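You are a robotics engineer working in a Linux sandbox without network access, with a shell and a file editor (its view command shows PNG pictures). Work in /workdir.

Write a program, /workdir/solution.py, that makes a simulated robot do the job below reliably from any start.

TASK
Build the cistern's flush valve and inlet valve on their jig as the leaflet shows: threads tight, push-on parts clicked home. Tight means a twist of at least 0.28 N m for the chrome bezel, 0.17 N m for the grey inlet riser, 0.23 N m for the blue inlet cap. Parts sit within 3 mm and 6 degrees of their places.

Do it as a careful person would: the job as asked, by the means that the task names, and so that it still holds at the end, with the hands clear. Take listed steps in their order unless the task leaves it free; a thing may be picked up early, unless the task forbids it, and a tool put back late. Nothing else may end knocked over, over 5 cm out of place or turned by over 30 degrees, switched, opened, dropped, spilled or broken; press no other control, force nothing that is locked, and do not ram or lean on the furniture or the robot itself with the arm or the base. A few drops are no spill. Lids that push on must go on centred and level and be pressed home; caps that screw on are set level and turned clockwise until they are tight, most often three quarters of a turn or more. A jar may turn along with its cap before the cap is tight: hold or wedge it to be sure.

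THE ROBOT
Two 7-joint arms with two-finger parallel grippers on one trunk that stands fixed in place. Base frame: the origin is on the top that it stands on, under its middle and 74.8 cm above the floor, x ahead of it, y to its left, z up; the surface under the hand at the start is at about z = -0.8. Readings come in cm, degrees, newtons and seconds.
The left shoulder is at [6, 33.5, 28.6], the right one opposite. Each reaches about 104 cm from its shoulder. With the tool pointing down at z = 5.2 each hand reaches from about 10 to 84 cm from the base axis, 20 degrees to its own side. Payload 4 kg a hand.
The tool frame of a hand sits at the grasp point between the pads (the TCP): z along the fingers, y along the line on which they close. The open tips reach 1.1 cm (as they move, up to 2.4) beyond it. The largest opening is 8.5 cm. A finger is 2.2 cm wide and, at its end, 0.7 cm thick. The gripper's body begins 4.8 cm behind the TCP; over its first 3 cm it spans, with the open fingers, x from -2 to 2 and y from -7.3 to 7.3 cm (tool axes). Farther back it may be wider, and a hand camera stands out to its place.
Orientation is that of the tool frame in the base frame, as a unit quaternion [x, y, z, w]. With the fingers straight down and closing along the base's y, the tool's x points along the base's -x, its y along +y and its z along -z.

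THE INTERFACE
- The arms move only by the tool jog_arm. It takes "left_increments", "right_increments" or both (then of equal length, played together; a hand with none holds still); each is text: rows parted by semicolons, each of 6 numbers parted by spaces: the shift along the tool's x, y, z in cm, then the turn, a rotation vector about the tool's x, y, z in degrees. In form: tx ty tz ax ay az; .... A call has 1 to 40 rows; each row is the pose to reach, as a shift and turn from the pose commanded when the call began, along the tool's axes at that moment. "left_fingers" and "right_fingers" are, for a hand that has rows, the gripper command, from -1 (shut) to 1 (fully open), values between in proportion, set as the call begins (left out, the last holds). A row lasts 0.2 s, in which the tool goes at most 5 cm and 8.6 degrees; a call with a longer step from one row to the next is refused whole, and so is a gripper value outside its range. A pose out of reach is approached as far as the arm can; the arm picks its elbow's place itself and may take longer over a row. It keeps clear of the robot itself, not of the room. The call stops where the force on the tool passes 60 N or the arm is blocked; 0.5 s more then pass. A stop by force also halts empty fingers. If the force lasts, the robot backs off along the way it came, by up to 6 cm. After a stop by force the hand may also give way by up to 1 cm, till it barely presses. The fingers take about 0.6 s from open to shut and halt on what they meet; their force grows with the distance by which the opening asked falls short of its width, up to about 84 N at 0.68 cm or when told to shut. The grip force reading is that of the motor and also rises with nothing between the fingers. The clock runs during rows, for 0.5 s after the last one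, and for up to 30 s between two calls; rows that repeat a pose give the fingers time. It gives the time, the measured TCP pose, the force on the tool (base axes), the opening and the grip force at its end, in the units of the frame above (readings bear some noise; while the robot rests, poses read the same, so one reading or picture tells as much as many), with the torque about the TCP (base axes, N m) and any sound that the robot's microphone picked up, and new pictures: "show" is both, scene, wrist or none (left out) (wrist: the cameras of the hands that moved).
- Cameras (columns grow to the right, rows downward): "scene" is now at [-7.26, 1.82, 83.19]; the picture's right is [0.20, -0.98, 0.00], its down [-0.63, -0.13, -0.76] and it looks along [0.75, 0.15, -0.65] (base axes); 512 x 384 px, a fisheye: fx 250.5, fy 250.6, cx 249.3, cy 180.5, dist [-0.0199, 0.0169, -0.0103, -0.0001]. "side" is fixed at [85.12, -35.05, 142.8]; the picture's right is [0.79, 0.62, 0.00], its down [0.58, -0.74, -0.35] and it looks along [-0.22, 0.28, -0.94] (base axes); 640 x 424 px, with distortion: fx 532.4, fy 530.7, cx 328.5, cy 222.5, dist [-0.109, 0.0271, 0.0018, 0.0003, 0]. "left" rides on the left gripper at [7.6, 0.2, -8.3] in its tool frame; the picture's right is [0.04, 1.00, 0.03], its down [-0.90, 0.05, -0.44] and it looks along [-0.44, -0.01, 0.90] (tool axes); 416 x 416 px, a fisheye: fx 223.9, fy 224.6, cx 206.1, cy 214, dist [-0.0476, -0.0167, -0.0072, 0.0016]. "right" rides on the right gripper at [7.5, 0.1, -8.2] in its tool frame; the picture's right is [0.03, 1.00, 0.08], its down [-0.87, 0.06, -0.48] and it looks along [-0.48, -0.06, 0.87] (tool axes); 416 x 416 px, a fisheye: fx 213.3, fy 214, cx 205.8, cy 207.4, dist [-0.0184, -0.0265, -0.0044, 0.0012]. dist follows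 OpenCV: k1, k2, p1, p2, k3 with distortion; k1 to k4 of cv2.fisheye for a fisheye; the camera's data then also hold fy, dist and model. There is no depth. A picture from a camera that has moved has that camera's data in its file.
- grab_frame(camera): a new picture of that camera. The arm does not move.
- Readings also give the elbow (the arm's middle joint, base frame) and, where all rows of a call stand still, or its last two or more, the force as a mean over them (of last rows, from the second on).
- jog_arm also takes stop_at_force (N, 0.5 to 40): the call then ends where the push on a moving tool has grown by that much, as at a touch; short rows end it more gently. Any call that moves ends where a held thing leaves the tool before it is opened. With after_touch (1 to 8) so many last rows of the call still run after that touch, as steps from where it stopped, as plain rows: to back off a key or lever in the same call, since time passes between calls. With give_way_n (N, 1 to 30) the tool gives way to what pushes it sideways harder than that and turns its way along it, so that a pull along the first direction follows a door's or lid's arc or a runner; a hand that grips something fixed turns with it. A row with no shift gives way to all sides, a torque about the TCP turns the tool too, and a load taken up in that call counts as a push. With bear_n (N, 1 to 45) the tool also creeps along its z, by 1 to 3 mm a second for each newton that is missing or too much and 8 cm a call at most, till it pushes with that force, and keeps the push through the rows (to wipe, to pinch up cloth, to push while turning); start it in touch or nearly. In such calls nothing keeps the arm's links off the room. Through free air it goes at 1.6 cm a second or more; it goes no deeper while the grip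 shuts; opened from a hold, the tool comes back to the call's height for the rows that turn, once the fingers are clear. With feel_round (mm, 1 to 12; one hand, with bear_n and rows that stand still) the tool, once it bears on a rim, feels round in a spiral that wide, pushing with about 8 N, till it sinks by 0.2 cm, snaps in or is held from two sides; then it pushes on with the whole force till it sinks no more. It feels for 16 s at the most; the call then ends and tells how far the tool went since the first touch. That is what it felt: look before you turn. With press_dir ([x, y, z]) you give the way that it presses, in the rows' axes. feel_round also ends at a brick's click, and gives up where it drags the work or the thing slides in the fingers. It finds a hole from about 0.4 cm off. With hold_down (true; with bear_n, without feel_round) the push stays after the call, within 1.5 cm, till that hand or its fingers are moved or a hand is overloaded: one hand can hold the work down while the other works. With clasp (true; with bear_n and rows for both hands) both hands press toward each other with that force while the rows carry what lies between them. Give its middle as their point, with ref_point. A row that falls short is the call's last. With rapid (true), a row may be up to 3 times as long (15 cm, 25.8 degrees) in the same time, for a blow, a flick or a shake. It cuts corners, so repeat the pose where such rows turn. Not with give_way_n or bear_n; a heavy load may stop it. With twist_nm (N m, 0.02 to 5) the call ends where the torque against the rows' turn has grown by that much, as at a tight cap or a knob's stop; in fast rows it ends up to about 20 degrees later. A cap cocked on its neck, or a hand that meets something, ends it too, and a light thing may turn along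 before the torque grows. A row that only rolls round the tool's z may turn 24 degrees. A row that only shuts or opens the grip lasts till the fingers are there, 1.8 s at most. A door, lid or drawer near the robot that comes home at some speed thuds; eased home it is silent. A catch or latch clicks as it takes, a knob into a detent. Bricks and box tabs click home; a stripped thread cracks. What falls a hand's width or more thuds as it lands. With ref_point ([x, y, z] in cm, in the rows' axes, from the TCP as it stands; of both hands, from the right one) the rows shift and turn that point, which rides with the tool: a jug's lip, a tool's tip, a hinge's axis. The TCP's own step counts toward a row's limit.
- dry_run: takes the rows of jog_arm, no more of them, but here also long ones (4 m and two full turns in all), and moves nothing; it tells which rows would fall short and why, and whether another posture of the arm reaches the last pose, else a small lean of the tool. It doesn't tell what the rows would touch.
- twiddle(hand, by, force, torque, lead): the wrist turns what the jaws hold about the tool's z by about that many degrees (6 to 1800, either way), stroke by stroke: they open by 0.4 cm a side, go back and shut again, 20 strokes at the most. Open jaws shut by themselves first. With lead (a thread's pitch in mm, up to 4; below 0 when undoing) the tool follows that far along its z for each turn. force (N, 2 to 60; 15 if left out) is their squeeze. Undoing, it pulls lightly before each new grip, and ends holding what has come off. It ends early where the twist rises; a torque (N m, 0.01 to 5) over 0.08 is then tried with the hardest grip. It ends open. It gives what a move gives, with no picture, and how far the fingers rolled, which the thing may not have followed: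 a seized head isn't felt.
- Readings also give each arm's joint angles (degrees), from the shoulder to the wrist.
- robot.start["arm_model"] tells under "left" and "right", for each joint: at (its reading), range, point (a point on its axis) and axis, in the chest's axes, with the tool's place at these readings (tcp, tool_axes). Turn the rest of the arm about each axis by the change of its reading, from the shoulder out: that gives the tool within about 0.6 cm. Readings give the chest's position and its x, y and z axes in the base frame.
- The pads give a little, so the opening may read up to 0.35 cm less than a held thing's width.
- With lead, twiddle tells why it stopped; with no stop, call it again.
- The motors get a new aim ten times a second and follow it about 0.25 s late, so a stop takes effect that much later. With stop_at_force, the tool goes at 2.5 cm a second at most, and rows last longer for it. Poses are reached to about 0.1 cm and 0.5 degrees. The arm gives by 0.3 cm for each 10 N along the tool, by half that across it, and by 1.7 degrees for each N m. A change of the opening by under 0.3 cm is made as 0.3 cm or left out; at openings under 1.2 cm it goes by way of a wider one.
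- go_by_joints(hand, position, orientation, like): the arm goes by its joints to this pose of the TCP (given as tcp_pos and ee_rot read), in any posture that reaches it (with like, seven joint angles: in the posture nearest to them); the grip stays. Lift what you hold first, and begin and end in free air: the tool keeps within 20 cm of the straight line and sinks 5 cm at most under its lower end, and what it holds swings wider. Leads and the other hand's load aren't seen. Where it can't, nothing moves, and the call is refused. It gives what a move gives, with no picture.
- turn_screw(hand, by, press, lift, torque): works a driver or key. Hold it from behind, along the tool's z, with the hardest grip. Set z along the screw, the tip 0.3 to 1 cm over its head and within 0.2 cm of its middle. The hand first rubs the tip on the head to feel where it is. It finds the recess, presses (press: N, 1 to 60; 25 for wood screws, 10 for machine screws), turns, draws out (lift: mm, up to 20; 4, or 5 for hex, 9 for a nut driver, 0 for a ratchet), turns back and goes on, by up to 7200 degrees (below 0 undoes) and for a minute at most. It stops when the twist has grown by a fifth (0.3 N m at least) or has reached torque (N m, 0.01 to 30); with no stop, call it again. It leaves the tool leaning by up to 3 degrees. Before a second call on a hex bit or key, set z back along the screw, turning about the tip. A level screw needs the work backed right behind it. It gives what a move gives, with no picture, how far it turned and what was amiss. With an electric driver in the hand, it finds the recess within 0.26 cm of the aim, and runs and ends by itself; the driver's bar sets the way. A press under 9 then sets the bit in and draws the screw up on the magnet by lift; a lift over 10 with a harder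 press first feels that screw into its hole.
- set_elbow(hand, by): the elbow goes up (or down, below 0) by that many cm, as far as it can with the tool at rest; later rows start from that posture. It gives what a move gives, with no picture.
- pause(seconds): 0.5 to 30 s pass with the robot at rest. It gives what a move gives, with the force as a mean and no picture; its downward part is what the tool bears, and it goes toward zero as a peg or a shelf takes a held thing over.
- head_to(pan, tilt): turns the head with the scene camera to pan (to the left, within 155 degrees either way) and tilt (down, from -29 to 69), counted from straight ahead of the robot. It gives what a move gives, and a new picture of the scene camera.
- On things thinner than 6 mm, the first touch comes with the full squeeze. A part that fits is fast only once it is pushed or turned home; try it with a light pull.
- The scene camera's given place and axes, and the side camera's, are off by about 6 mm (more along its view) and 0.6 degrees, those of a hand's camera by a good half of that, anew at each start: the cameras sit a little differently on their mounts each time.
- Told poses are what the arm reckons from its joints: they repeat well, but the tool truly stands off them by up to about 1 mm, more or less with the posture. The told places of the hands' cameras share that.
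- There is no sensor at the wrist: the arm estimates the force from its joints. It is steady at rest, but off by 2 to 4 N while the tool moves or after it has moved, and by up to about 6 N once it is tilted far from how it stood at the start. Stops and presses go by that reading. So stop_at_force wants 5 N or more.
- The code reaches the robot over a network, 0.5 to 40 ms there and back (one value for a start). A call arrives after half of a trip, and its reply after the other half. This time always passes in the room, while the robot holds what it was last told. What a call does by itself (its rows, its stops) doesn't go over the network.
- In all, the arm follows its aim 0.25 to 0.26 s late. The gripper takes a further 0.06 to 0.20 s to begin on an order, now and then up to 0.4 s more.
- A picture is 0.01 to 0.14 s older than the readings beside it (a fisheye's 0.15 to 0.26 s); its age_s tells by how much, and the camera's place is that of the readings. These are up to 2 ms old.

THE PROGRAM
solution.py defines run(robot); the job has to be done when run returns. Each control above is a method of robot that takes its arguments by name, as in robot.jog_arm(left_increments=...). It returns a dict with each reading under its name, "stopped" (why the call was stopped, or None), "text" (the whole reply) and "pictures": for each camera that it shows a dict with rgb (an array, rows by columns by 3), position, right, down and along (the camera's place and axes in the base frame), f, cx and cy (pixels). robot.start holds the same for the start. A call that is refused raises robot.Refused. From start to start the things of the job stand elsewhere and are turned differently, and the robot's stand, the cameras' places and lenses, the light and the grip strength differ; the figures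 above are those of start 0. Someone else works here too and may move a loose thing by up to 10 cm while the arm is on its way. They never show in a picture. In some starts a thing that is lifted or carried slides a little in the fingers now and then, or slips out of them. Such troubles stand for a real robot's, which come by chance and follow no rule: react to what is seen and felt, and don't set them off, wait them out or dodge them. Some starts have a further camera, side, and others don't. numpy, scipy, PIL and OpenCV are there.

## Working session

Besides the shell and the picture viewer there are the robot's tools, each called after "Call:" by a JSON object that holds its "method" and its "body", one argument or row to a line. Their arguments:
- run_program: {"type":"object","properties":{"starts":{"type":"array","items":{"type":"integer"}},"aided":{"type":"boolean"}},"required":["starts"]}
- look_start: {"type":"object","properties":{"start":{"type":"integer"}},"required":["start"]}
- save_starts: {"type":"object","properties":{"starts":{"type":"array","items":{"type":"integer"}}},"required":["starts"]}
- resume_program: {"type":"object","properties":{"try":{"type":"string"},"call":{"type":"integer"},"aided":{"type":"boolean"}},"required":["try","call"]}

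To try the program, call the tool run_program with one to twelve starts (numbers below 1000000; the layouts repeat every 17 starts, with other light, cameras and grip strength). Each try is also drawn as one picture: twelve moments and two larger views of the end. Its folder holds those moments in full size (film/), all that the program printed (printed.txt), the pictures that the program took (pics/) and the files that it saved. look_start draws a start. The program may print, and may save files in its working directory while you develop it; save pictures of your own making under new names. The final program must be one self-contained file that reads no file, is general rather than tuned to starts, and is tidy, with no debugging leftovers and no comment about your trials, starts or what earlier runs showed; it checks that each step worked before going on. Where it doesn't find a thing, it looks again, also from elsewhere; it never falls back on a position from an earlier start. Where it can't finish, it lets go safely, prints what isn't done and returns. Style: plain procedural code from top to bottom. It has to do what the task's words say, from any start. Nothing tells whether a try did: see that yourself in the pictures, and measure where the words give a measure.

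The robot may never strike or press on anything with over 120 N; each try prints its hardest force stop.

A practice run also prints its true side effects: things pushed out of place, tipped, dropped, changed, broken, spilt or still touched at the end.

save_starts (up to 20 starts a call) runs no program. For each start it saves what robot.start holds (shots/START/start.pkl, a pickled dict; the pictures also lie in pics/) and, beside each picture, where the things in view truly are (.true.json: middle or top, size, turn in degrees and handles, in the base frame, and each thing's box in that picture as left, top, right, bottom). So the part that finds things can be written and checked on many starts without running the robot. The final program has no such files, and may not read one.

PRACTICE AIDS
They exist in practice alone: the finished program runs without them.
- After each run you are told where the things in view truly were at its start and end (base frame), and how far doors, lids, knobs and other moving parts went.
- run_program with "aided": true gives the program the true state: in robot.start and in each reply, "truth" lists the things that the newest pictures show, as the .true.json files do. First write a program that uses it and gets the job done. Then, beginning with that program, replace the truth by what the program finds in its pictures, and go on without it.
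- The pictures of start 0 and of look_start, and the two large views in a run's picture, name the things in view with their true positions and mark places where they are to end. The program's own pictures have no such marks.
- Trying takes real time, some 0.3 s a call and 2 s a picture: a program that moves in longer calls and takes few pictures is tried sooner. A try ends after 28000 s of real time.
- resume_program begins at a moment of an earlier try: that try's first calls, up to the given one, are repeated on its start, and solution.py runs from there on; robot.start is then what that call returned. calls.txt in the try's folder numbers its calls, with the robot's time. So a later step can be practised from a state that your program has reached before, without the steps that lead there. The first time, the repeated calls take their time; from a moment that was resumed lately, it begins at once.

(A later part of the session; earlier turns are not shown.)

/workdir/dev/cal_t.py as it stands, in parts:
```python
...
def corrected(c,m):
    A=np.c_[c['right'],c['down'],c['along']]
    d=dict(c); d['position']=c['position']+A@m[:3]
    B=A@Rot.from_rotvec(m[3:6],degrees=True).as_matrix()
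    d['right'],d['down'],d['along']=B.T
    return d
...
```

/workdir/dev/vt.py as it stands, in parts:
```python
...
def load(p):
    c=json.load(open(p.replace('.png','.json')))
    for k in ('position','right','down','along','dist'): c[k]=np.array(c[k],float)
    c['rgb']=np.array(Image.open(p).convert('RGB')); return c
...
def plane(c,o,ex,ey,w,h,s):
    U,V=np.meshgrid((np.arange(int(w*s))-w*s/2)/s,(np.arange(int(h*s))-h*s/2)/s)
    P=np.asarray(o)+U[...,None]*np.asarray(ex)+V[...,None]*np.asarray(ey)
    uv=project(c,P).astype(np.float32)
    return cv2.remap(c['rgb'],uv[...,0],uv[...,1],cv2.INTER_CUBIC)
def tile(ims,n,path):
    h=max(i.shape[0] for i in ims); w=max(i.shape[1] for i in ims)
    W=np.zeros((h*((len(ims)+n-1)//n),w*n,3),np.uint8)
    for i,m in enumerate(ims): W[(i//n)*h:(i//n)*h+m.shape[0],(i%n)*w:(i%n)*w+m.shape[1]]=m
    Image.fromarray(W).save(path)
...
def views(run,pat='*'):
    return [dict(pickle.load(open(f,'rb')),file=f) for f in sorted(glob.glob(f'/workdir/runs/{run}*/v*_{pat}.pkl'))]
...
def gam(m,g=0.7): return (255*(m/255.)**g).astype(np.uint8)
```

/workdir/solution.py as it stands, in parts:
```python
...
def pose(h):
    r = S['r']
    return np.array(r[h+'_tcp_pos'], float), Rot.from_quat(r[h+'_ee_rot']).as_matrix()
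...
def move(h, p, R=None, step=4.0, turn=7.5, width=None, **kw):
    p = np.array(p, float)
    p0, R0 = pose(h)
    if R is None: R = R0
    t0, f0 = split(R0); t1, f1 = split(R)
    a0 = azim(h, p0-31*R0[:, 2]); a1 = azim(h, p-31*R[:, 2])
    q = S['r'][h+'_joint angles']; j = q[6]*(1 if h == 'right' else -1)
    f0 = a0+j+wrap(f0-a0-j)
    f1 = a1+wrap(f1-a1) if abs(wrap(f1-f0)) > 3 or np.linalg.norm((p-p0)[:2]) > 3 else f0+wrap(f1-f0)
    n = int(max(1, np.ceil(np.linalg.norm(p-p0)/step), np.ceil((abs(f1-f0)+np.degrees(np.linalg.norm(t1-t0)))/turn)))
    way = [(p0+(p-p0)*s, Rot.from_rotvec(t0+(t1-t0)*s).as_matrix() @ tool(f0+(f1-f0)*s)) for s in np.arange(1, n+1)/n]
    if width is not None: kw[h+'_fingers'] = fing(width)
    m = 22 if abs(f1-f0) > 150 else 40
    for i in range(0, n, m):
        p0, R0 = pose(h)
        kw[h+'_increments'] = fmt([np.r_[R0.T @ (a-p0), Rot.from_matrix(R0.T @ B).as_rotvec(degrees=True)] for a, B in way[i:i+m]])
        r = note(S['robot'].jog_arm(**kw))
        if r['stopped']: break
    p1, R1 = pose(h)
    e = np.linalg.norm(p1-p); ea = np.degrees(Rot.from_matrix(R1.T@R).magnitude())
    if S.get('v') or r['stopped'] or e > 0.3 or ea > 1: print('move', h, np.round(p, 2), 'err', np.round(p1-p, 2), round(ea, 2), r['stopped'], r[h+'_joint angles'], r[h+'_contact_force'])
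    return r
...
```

View /tmp/t.png

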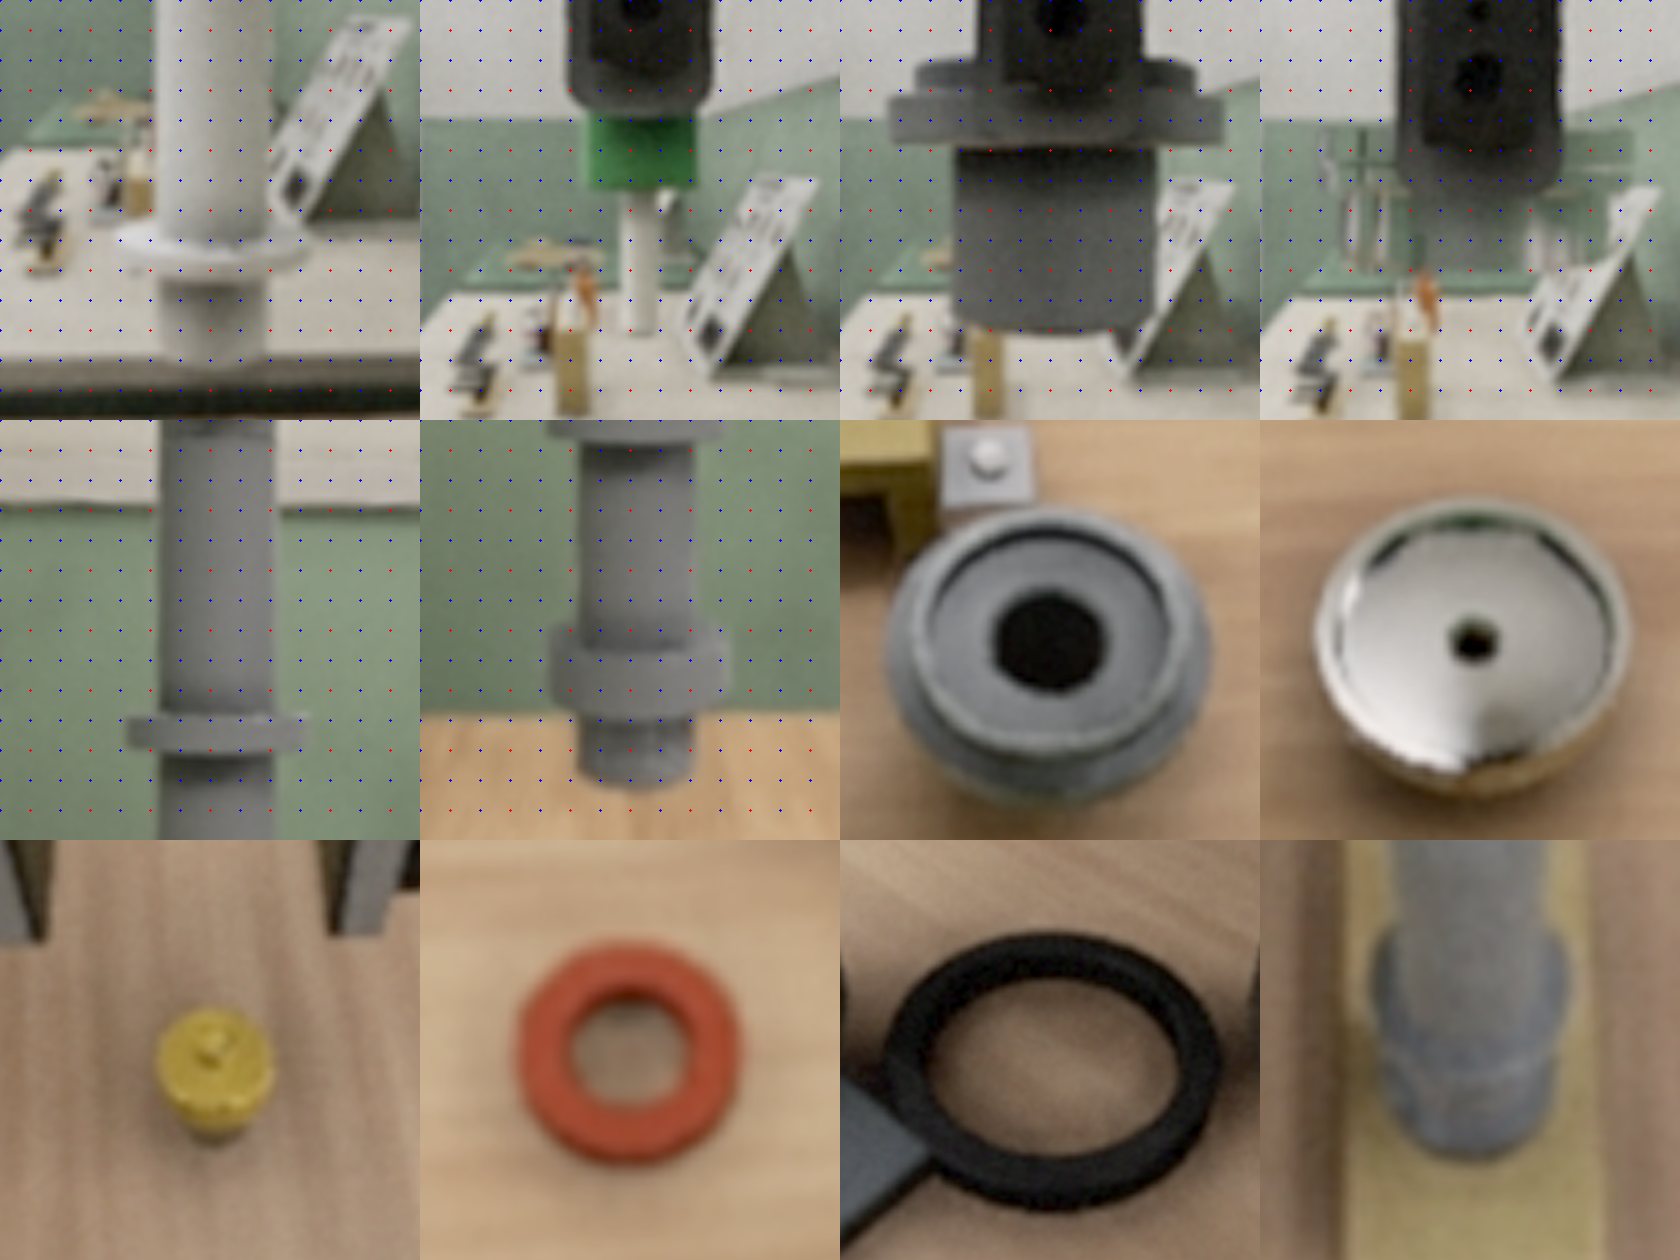

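```bash
cd /workdir && cat > /tmp/a.py <<'E'
import sys; sys.path.insert(0,'/workdir/dev')
from cal_t import *
cal=pickle.load(open('dev/cal005.pkl','rb'))
def grid(m,s,big=5):
    m=m.copy(); H,W=m.shape[:2]
    for a in range(-40,41):
        for b in range(-40,41):
            if a%big==0 and b%big==0: cv2.circle(m,(int(W/2+a*s),int(H/2+b*s)),2,(255,0,0) if a or b else (0,255,0),-1)
            elif s>10: cv2.circle(m,(int(W/2+a*s),int(H/2+b*s)),0,(0,200,255),-1)
    return m
ims=[]
for tag,k in (('whitetower',2),('whitetower',0),('blackgasket',0)):
    c=views('005',tag+'_side')[k]; c=corrected(c,cal[c['hand']])
    h='left' if c['hand']=='right' else 'right'
    p=np.array(c['read'][h+'_tcp_pos'])+[0,0,10]
    d=p-c['position']; d[2]=0; d/=np.linalg.norm(d); ex=np.cross(d,[0,0,1]); ey=np.array([0,0,-1.])
    ims.append(grid(gam(plane(c,p,ex,ey,28,28,18)),18))
J=[corrected(c,cal[c['hand']]) for c in views('005','jig')]
for c in J[1:3]:
    p=np.array([31.5,-5,1]); d=p-c['position']; d/=np.linalg.norm(d); ex=np.cross(d,[0,0,1]); ex/=np.linalg.norm(ex); ey=np.cross(d,ex)
    ims.append(gam(plane(c,p,ex,ey,21,21,24),0.55))
c=views('005','cal')[1]; c=corrected(c,cal[c['hand']])
c=views('005','cal')[0]; c=corrected(c,cal[c['hand']])
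ims.append(grid(gam(plane(c,[0,0,-0.8],[0,-1,0],[-1,0,0],84,84,6)),6))
tile(ims,3,'/tmp/t.png')
E
python3 /tmp/a.py; python3 - <<'E'
import sys; sys.path.insert(0,'/workdir/dev')
from vt import *
ims=[]
for i in (0,7,8):
    c=load(f'/workdir/shots/{i}/pics/000_side.png')
    m=plane(c,[0,0,40],[1,0,0],[0,0,-1],60,100,5).copy()
    for a in range(-3,4):
        for b in range(-5,6): cv2.circle(m,(150+a*50,250+b*50),2,(255,0,0),-1)
    ims.append(m)
tile(ims,3,'/tmp/u.png')
E
```

```text
(no output)
```

View /tmp/t.png

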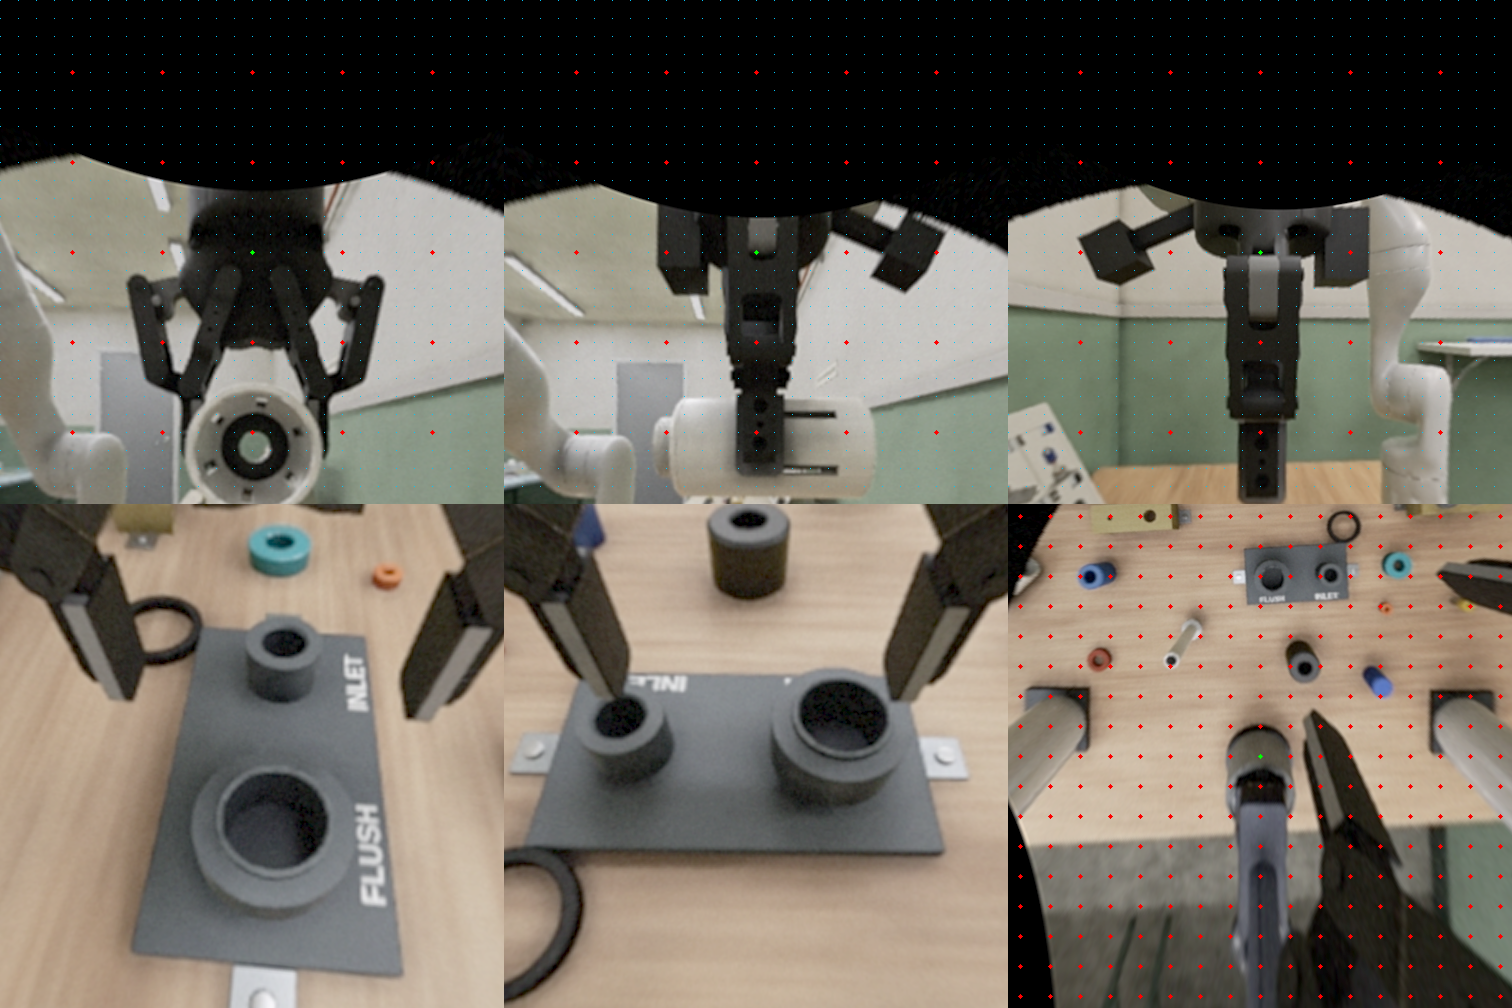

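View /tmp/u.png

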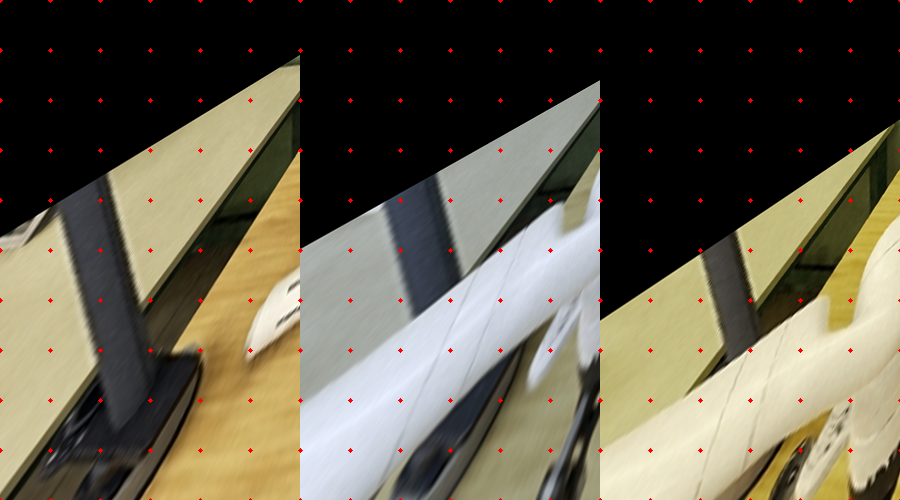

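```bash
cd /workdir && cat > dev/p0_head.py <<'E'
"""Builds the cistern's flush valve and inlet valve on their jig.

Lengths are in cm, angles in degrees, forces in N, all in the robot's base frame.
"""
import itertools

import cv2
import numpy as np
from scipy import ndimage
from scipy.spatial.transform import Rotation

HANDS = ("left", "right")
UP = np.array([0.0, 0.0, 1.0])

# What the program knows at the moment: robot, last readings, cameras, bench, jig, parts.
world = {}


class Trouble(Exception):
    """A step did not work."""


# ---------------------------------------------------------------- geometry

def unit(v):
    return v / (np.linalg.norm(v, axis=-1, keepdims=True) + 1e-12)


def wrap(angle):
    return (angle + 180.0) % 360.0 - 180.0


def about(axis, angle):
    """Rotation matrix, or a stack of them, about the axis 'x', 'y' or 'z'."""
    vector = np.eye(3)["xyz".index(axis)]
    return Rotation.from_rotvec(np.multiply.outer(angle, vector), degrees=True).as_matrix()


def turned(vector):
    return Rotation.from_rotvec(vector, degrees=True).as_matrix()


def turn_of(matrix):
    return Rotation.from_matrix(matrix).as_rotvec(degrees=True)


def angle_between(a, b):
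    return np.degrees(np.arctan2(np.linalg.norm(np.cross(a, b)), np.dot(a, b)))


def swing(a, b):
    """The smallest rotation that takes direction a to direction b."""
    pivot = np.cross(a, b)
    if np.linalg.norm(pivot) < 1e-9:
        pivot = np.cross(a, [0.6, 0.8, 0.0])
    return turned(unit(pivot) * angle_between(a, b))


def bearing(v):
    return np.degrees(np.arctan2(v[1], v[0]))


def level(angle):
    """The level direction with this bearing."""
    return np.array([np.cos(np.radians(angle)), np.sin(np.radians(angle)), 0.0])


def tool_axes(heading, lean=0.0):
    """Fingers down, the camera's side toward heading; a lean tips the fingers toward it."""
    return about("z", heading) @ np.diag([1.0, -1.0, -1.0]) @ about("y", lean)


def tip_reach(width):
    """How far the finger tips reach beyond the TCP at this opening."""
    return 2.45 - 5.715 * (1.0 - np.sqrt(1.0 - ((width / 2 - 0.55) / 5.715) ** 2))


def other(hand):
    return "left" if hand == "right" else "right"


E
cat > dev/p1_arm.py <<'E'
# ---------------------------------------------------------------- the arms' kinematics

def measure_arm(hand):
    """Link lengths, side offsets and joint senses, from the arm model turned back to zero."""
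    start = world["robot"].start
    model = start["arm_model"][hand]
    turn, shift, points, axes = np.eye(3), np.array(start["chest position"], float), [], []
    for at, point, axis in zip(model["at"], np.array(model["point"]), np.array(model["axis"])):
        points.append(turn @ point + shift)
        axes.append(turn @ axis)
        turn = turn @ turned(-at * unit(axis))
        shift = points[-1] - turn @ point
    tcp = turn @ model["tcp"] + shift
    return {"shoulder": np.array([points[0][0], points[0][1], points[1][2]]),
            "upper": np.array([0.0, points[2][1] - points[0][1], points[3][2] - points[1][2]]),
            "fore": np.array([0.0, points[4][1] - points[2][1], points[5][2] - points[3][2]]),
            "hand": tcp[2] - points[5][2],
            "sense": np.sign(np.sum(axes, axis=1)),
            "tool": np.round(turn @ np.array(model["tool_axes"]).T),
            "range": np.array(model["range"])}


def forward(hand, joints):
    """Elbow, wrist, TCP and tool axes for rows of joint angles."""
    arm = world["arms"][hand]
    q = (np.atleast_2d(joints) * arm["sense"]).T
    turn = about("z", q[0]) @ about("y", q[1])
    elbow = arm["shoulder"] + turn @ arm["upper"]
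    turn = turn @ about("z", q[2]) @ about("y", q[3])
    wrist = elbow + turn @ arm["fore"]
    turn = turn @ about("z", q[4]) @ about("y", q[5]) @ about("z", q[6]) @ arm["tool"]
    return elbow, wrist, wrist + arm["hand"] * turn[:, :, 2], turn


def inverse(hand, position, axes, swivel=0.0):
    """Joint angles with the elbow up that give this pose with room to move, or None."""
    arm = world["arms"][hand]
    upper, fore = arm["upper"], arm["fore"]
    d = position - arm["hand"] * axes[:, 2] - arm["shoulder"]
    a = 2 * upper[2] * fore[2]
    b = 2 * upper[1] * fore[2] * np.sin(np.radians(swivel))
    c = d @ d - upper @ upper - fore @ fore - 2 * upper[1] * fore[1] * np.cos(np.radians(swivel))
    if abs(c) >= np.hypot(a, b):
        return None
    bend = np.degrees(np.arctan2(b, a) + np.arccos(c / np.hypot(a, b)))
    elbow = about("z", swivel) @ about("y", bend)
    v = upper + elbow @ fore
    out = np.hypot(d[0], d[1])
    if out < abs(v[1]) + 6.0:
        return None
    pan = bearing(d) - np.degrees(np.arcsin(v[1] / out))
    lift = np.degrees(np.arctan2(np.sqrt(out ** 2 - v[1] ** 2), d[2]) - np.arctan2(v[0], v[2]))
    m = (about("z", pan) @ about("y", lift) @ elbow).T @ axes @ arm["tool"].T
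    roll = bearing(m[:, 2])
    pitch = np.degrees(np.arccos(np.clip(m[2, 2], -1, 1)))
    spin = bearing([-m[2, 0], m[2, 1]])
    if abs(roll) > 110:
        roll, pitch, spin = wrap(roll + 180), -pitch, wrap(spin + 180)
    q = np.array([wrap(pan), lift, swivel, bend, roll, pitch, spin]) * arm["sense"]
    spare = np.array([[50, 50], [10, 10], [10, 10], [16, 4], [10, 10], [6, 6], [12, 12]])
    if np.any(q < arm["range"][:, 0] + spare[:, 0]) or np.any(q > arm["range"][:, 1] - spare[:, 1]):
        return None
    return q


E
cat > /tmp/a.py <<'E'
import sys,types,time; sys.path.insert(0,'/workdir/dev')
from vt import *
exec(open('dev/p0_head.py').read()+open('dev/p1_arm.py').read())
world['robot']=types.SimpleNamespace(start=pickle.load(open('shots/1/start.pkl','rb')))
world['arms']={h:measure_arm(h) for h in HANDS}
for h in HANDS: print({k:np.round(v,2).tolist() for k,v in world['arms'][h].items() if k!='range'})
E=[]
for c in views('005'):
    for h in HANDS:
        r=c['read']; e,w,p,R=forward(h,r[h+'_joint angles']); R1=Rotation.from_quat(r[h+'_ee_rot']).as_matrix()
        q=inverse(h,p[0],R[0],20.)
        e2=0 if q is None else np.linalg.norm(forward(h,q)[2]-p)+np.linalg.norm(forward(h,q)[3]-R)
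        E.append([np.linalg.norm(p[0]-r[h+'_tcp_pos']),np.linalg.norm(turn_of(R[0].T@R1)),np.linalg.norm(e[0]-r[h+'_elbow']),e2,q is None])
print(np.max(E,0),np.mean(E,0))
t=time.time()
for i in range(1000): inverse('left',np.array([40,0,5.]),tool_axes(0))
print(time.time()-t, inverse('left',np.array([40,0,5.]),tool_axes(0)))
E
python3 /tmp/a.py
```

```text
{'shoulder': [6.0, 33.01, 28.55], 'upper': [0.0, 1.17, 42.08], 'fore': [0.0, -1.28, 31.43], 'hand': 30.95, 'sense': [-1.0, 1.0, 1.0, 1.0, 1.0, 1.0, 1.0], 'tool': [[-1.0, 0.0, -0.0], [-0.0, -1.0, 0.0], [-0.0, 0.0, 1.0]]}
{'shoulder': [6.0, -32.99, 28.55], 'upper': [0.0, -1.17, 42.08], 'fore': [0.0, 1.28, 31.44], 'hand': 30.95, 'sense': [1.0, 1.0, -1.0, 1.0, -1.0, 1.0, -1.0], 'tool': [[-1.0, 0.0, -0.0], [-0.0, -1.0, -0.0], [-0.0, -0.0, 1.0]]}
[1.34708212e-01 2.57616641e-01 7.40284117e-01 4.53146210e-14
 1.00000000e+00] [6.18954093e-02 1.03932769e-01 6.47185407e-01 1.24337545e-14
 2.73148148e-01]
0.0692601203918457 [ 44.0314324   40.92395689   0.          99.9706617    0.
  39.10538141 -44.0314324 ]
```

```bash
cd /workdir && cat > dev/p2_motion.py <<'E'
# ---------------------------------------------------------------- keeping clear of things

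def hand_balls(width):
    """Balls (x, y, z, radius) in the tool frame that stand for fingers, gripper and cameras."""
    half, tip = width / 2, tip_reach(width)
    balls = [(8.3, 0, -10, 2.3), (5.3, 0, -11.5, 1.3), (-4.2, 0, -10, 2.6), (0, 0, -6.8, 2.0),
             (0, 0, -11.5, 3.9), (0, 0, -17, 4.7), (0, 0, -22, 4.7), (0, 0, -27, 4.9), (6.2, 0, -16, 2.5)]
    for s in (-1, 1):
        balls += [(x, s * (half + 0.37), tip - 0.37, 0.37) for x in (-0.75, -0.25, 0.25, 0.75)]
        balls += [(x, s * (half + 0.55), tip - back, 0.6) for x in (-0.55, 0.55) for back in (1.1, 1.9, 2.7)]
        balls += [(0, s * (half + 0.8), tip - 3.6, 1.1), (0, s * (half + 1.4), tip - 5.2, 1.7),
                  (0, s * (half / 2 + 3.4), -5.5, 1.9), (0, s * 5.5, -7.5, 2.0),
                  (0, s * 2.2, -6.8, 2.0), (6.2, s * 3.0, -16, 2.5)]
    return np.array(balls, float)


def part_balls(name, foot, axis):
    """Balls along a part's axis that cover it."""
    balls = []
    for low, high, _, radius in shape(name):
        for z in np.linspace(low, high, int((high - low) / radius) + 2):
            balls.append(np.r_[foot + z * axis, radius])
    return np.array(balls)


def placed(balls, position, axes):
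    """Tool-frame balls in the base frame, for one pose or a stack of poses."""
    centres = balls[:, :3] @ np.swapaxes(axes, -1, -2) + np.asarray(position)[..., None, :]
    radii = np.broadcast_to(balls[:, 3:], centres.shape[:-1] + (1,))
    return np.concatenate([centres, radii], axis=-1).reshape(-1, 4)


def limb_balls(hand, joints):
    elbow, wrist, _, _ = forward(hand, joints)
    shoulder = world["arms"][hand]["shoulder"]
    centres = np.vstack([elbow + s * (end - elbow) for end in (shoulder, wrist) for s in np.linspace(0, 1, 6)])
    return np.c_[centres, np.full(len(centres), 5.8)]


def block(centre, axes, half):
    return np.array(centre, float), axes, np.array(half, float), False


def drum(start, end, radius):
    start, end = np.array(start, float), np.array(end, float)
    half = np.array([radius, radius, np.linalg.norm(end - start) / 2])
    return (start + end) / 2, swing(UP, unit(end - start)), half, True


def part_solids(name, foot, axis):
    return [drum(foot + low * axis, foot + high * axis, radius) for low, high, _, radius in shape(name)]


def obstacles(hand, ignore=()):
    """All that this hand has to keep clear of, but for the bench top."""
    solids = [drum([0, 0, -2], [0, 0, 17], 6.5), drum([-4, 0, 10], [-24, 0, 85], 6.0)]
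    solids += world["fixtures"]
    for name, part in world["parts"].items():
        if name not in ignore:
            solids += part_solids(name, part["foot"], part["axis"])
    mate = other(hand)
    shoulder = world["arms"][mate]["shoulder"]
    elbow, wrist, tcp, _ = forward(mate, joints_of(mate))
    solids += [drum(shoulder * [1, 1, 0] - UP, shoulder, 6.0), drum(shoulder, elbow[0], 6.5),
               drum(elbow[0], wrist[0], 7.0), drum(wrist[0], tcp[0], 9.0),
               block(shoulder * [1, 1, 0], np.eye(3), [5.5, 5.5, 1.0])]
    return solids


def gaps(balls, solids):
    """For each ball its distance from the nearest solid."""
    nearest = np.full(len(balls), 99.0)
    for centre, axes, half, is_round in solids:
        local = np.abs((balls[:, :3] - centre) @ axes)
        if is_round:
            local[:, 0], local[:, 1] = np.hypot(local[:, 0], local[:, 1]), 0.0
        over = local - half
        distance = np.linalg.norm(np.maximum(over, 0), axis=1) + np.minimum(over.max(axis=1), 0)
        nearest = np.minimum(nearest, distance)
    return nearest - balls[:, 3]


def arm_gap(hand, joints, solids):
    """The least distance of arm, hand and load from the solids and the bench in these postures."""
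    _, _, tcp, axes = forward(hand, joints)
    own = hand_balls(opening(hand))
    load = world["held"].get(hand)
    if load:
        own = np.vstack([own, part_balls(load["name"], load["foot"], load["axis"])])
    balls = np.vstack([placed(own, tcp, axes), limb_balls(hand, joints)])
    return min(gaps(balls, solids).min(), (balls[:, 2] - balls[:, 3]).min() - world["bench"])


# ---------------------------------------------------------------- moving

def note(reply):
    """Keeps the readings of a reply; a part that has left the hand is trouble."""
    world["now"] = reply
    if "left the tool" in (reply["stopped"] or "") and world["held"]:
        raise Trouble("the part slipped out of the fingers")
    return reply


def pose_of(hand):
    now = world["now"]
    return np.array(now[hand + "_tcp_pos"], float), Rotation.from_quat(now[hand + "_ee_rot"]).as_matrix()


def joints_of(hand):
    return np.array(world["now"][hand + "_joint angles"], float)


def force_on(hand):
    return np.array(world["now"][hand + "_contact_force"], float)


def opening(hand):
    return world["now"][hand + "_width"]


def wait(seconds=0.5):
    return note(world["robot"].pause(seconds=seconds))


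def play(hand, rows, width=None, **options):
    """Plays rows of shifts and turns that are given in base axes."""
    axes = pose_of(hand)[1]
    rows = np.asarray(rows, float)
    rows = np.c_[rows[:, :3] @ axes, rows[:, 3:] @ axes]
    options[hand + "_increments"] = "; ".join(" ".join("%.4f" % v for v in row) for row in rows)
    if width is not None:
        options[hand + "_fingers"] = float(np.clip(width / 4.25 - 1, -1, 1))
    try:
        return note(world["robot"].jog_arm(**options))
    except world["robot"].Refused as refusal:
        raise Trouble("a move was refused: %s" % refusal)


def shift(hand, by, turn=(0, 0, 0), step=3.0, hold=0, **options):
    """A straight move, in rows of at most step cm, with so many still rows at its end."""
    count = int(np.clip(np.ceil(max(np.linalg.norm(by) / step, np.linalg.norm(turn) / 6.0)), 1, 40 - hold))
    share = np.r_[np.arange(1, count + 1) / count, np.ones(hold)]
    return play(hand, np.outer(share, np.r_[by, turn]), **options)


def glide(hand, position, axes=None, **options):
    """A straight move to a pose."""
    here, facing = pose_of(hand)
    turn = np.zeros(3) if axes is None else turn_of(axes @ facing.T)
    return shift(hand, position - here, turn, **options)


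def set_fingers(hand, width):
    return play(hand, np.zeros((2, 6)), width=width)


def go_joints(hand, goal):
    """Goes along the straight line in joint space, in pieces."""
    start = joints_of(hand)
    pieces = int(np.abs(goal - start)[:6].max() // 50) + 1
    for piece in range(1, pieces + 1):
        joints = start + (goal - start) * piece / pieces
        _, _, tcp, axes = forward(hand, joints)
        try:
            reply = note(world["robot"].go_by_joints(
                hand=hand, position=tcp[0].tolist(), like=joints.tolist(),
                orientation=Rotation.from_matrix(axes[0]).as_quat().tolist()))
        except world["robot"].Refused as refusal:
            raise Trouble("a way by the joints was refused: %s" % refusal)
        if reply["stopped"]:
            raise Trouble("the arm was stopped on its way: %s" % reply["stopped"])


def raised(hand, joints, height):
    """The posture that holds the tool as it is, but at least this high; drawn in if need be."""
    _, _, tcp, axes = forward(hand, joints)
    if tcp[0, 2] >= height:
        return joints
    arm = world["arms"][hand]
    inward = unit((arm["shoulder"] - tcp[0]) * [1, 1, 0])
    for draw in (0, 3, 6, 10, 15, 20):
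        spot = np.r_[tcp[0, :2], height] + draw * inward
        posture = inverse(hand, spot, axes[0], joints[2] * arm["sense"][2])
        if posture is not None:
            return posture
    return None


def route(hand, goal):
    """Takes the arm to a posture by the lowest way that stays clear of everything known."""
    start = joints_of(hand)
    solids = obstacles(hand)
    wanted = min(2.5, arm_gap(hand, start, solids) - 0.2, arm_gap(hand, goal, solids) - 0.2)
    best_gap, best_way = -np.inf, None
    for height in (-10, 12, 18, 24, 30, 36, 42, 50):
        way = [start, raised(hand, start, height), raised(hand, goal, height), goal]
        if any(stop is None for stop in way):
            continue
        samples = np.vstack([np.linspace(a, b, int(np.abs(b - a).max() / 2.5) + 2) for a, b in zip(way, way[1:])])
        gap = arm_gap(hand, samples, solids)
        if gap > best_gap:
            best_gap, best_way = gap, way
        if gap >= wanted:
            break
    if best_gap < min(wanted, 0.3):
        raise Trouble("there is no clear way for the %s arm" % hand)
    for a, b in zip(best_way, best_way[1:]):
        if np.abs(b - a).max() > 0.2:
            go_joints(hand, b)


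def park(hand):
    """Stands the arm up over its own base, out of the other's way."""
    goal = np.array([0.0, -12.0, 0.0, 70.0, 0.0, 95.0, 0.0])
    if np.abs(joints_of(hand) - goal).max() > 5:
        route(hand, goal)


def travel(hand, position, axes, swivel=0.0):
    goal = inverse(hand, position, axes, swivel)
    if goal is None:
        raise Trouble("the %s hand does not reach %s" % (hand, np.round(position, 1)))
    park(other(hand))
    route(hand, goal)


E
cat > dev/e4.py <<'E'
N=[0]
def grab(h, tag=''):
    r = world['robot'].grab_frame(camera=h)
    c = dict(r['pictures'][h]); c['hand'] = h; c['tag'] = tag; c['truth'] = r.get('truth')
    c['read'] = {k: v for k, v in world['now'].items() if k not in ('pictures', 'text', 'truth')}
    pickle.dump(c, open('v%03d_%s.pkl' % (N[0], tag), 'wb')); N[0] += 1
import pickle
def run(robot):
    world.update(robot=robot, now=robot.start, held={}, parts={}, bench=-0.4, fixtures=[block([60,0,0],np.eye(3),[42,70,29.5])])
    world['arms']={h:measure_arm(h) for h in HANDS}
    for h in HANDS:
        p,R=pose_of(h); glide(h,np.r_[p[:2],40])
    for h in HANDS: park(h)
    for h,s in (('left',1),('right',-1)):
        for x,y,f,l in ((34,34,75,20),(54,22,0,35),(52,4,-70,30),(26,12,-150,20)):
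            t=world['now']['clock']; p=np.array([x,y*s,34.]); R=tool_axes(f*s,l)
            travel(h,p,R)
            print(h,np.round(joints_of(h)-inverse(h,p,R),1),np.round(pose_of(h)[0]-p,2),round(world['now']['clock']-t,1))
            wait(); grab(h,'survey')
E
cat dev/p0_head.py dev/p1_arm.py dev/p2_motion.py dev/e4.py > solution.py
```

```text
(no output)
```

Call:
{"method": "run_program", "body": {
  "starts": [0],
  "aided": true
}}

```text
start 0: the program ran to its end; ended at 84 s after 42 calls; force stops 0; side effects: none; picture: runs/006_start0/film.png
truly, at the start (base frame, cm): black base gasket middle [36.0, -11.6, -0.5]; red flush seal middle [46.4, 11.6, -0.5]; white overflow tube middle [37.0, 3.8, 4.2], turned -126.0 degrees; blue float middle [20.7, -8.1, 0.9], turned 81.0 degrees; green centre button middle [63.5, 12.8, 0.1], turned -71.0 degrees; black float cup middle [69.4, 12.6, 1.1], turned -52.0 degrees; yellow inlet filter middle [62.4, -7.1, 0.8], turned 159.0 degrees; orange diaphragm middle [76.2, -6.3, -0.4], turned 134.0 degrees; grey valve seat middle [47.5, -6.6, 1.3], turned -80.0 degrees; white valve tower middle [15.6, 8.8, 2.0], turned 21.0 degrees; chrome bezel middle [96.5, 20.6, 0.2], turned 35.0 degrees; teal ring button middle [52.8, -14.4, -0.1], turned -126.0 degrees; grey inlet riser middle [79.1, 17.9, 7.5], turned 4.0 degrees; blue inlet cap middle [77.9, 4.1, 0.8], turned 86.0 degrees; leaflet middle [59.6, 33.1, 12.4], turned 10.0 degrees
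truly, at the end (base frame, cm): black base gasket middle [36.0, -11.6, -0.5]; red flush seal middle [46.4, 11.6, -0.5]; white overflow tube middle [37.0, 3.8, 4.2], turned -126.0 degrees; blue float middle [20.7, -8.1, 0.9], turned 81.0 degrees; green centre button middle [63.5, 12.8, 0.1], turned -71.0 degrees; black float cup middle [69.4, 12.6, 1.1], turned -52.0 degrees; yellow inlet filter middle [62.4, -7.1, 0.8], turned 159.0 degrees; orange diaphragm middle [76.2, -6.3, -0.4], turned 134.0 degrees; grey valve seat middle [47.5, -6.6, 1.3], turned -80.0 degrees; white valve tower middle [15.6, 8.8, 2.0], turned 21.0 degrees; chrome bezel middle [96.5, 20.6, 0.2], turned 35.0 degrees; teal ring button middle [52.8, -14.4, -0.1], turned -126.0 degrees; grey inlet riser middle [79.1, 17.9, 7.5], turned 4.0 degrees; blue inlet cap middle [77.9, 4.1, 0.8], turned 86.0 degrees
left [-4.8 -0.  -4.1  0.  -0.4 -0.4  0.9] [0.02 0.06 0.  ] 5.7
left [-3.4  0.1 -3.5 -0.   0.4 -0.1 -0.4] [0.03 0.   0.01] 5.9
left [-2.4  0.1 -3.5 -0.1  1.7 -0.5 -1.3] [ 0.02 -0.02 -0.02] 7.0
left [-6.2  0.2 -6.5 -0.   0.3 -0.4 -0.3] [-0.03  0.    0.  ] 5.8
right [-5.1  0.2 -4.4 -0.3 -0.5 -0.1  1. ] [0.01 0.06 0.01] 12.7
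right [-3.8  0.2 -4.  -0.   0.7 -0.1 -0.5] [ 0.01  0.02 -0.04] 5.9
right [-1.2  0.1 -1.9 -0.2  1.1 -0.2 -0.8] [ 0.05 -0.01 -0.05] 7.0
right [-4.4  0.4 -4.6 -0.1  0.2  0.1 -0.3] [-0.01  0.   -0.04] 5.7
```

```bash
cd /workdir && sed -i '/print(h,np.round(joints_of/d' dev/e4.py && cat dev/p0_head.py dev/p1_arm.py dev/p2_motion.py dev/e4.py > solution.py
```

```text
(no output)
```

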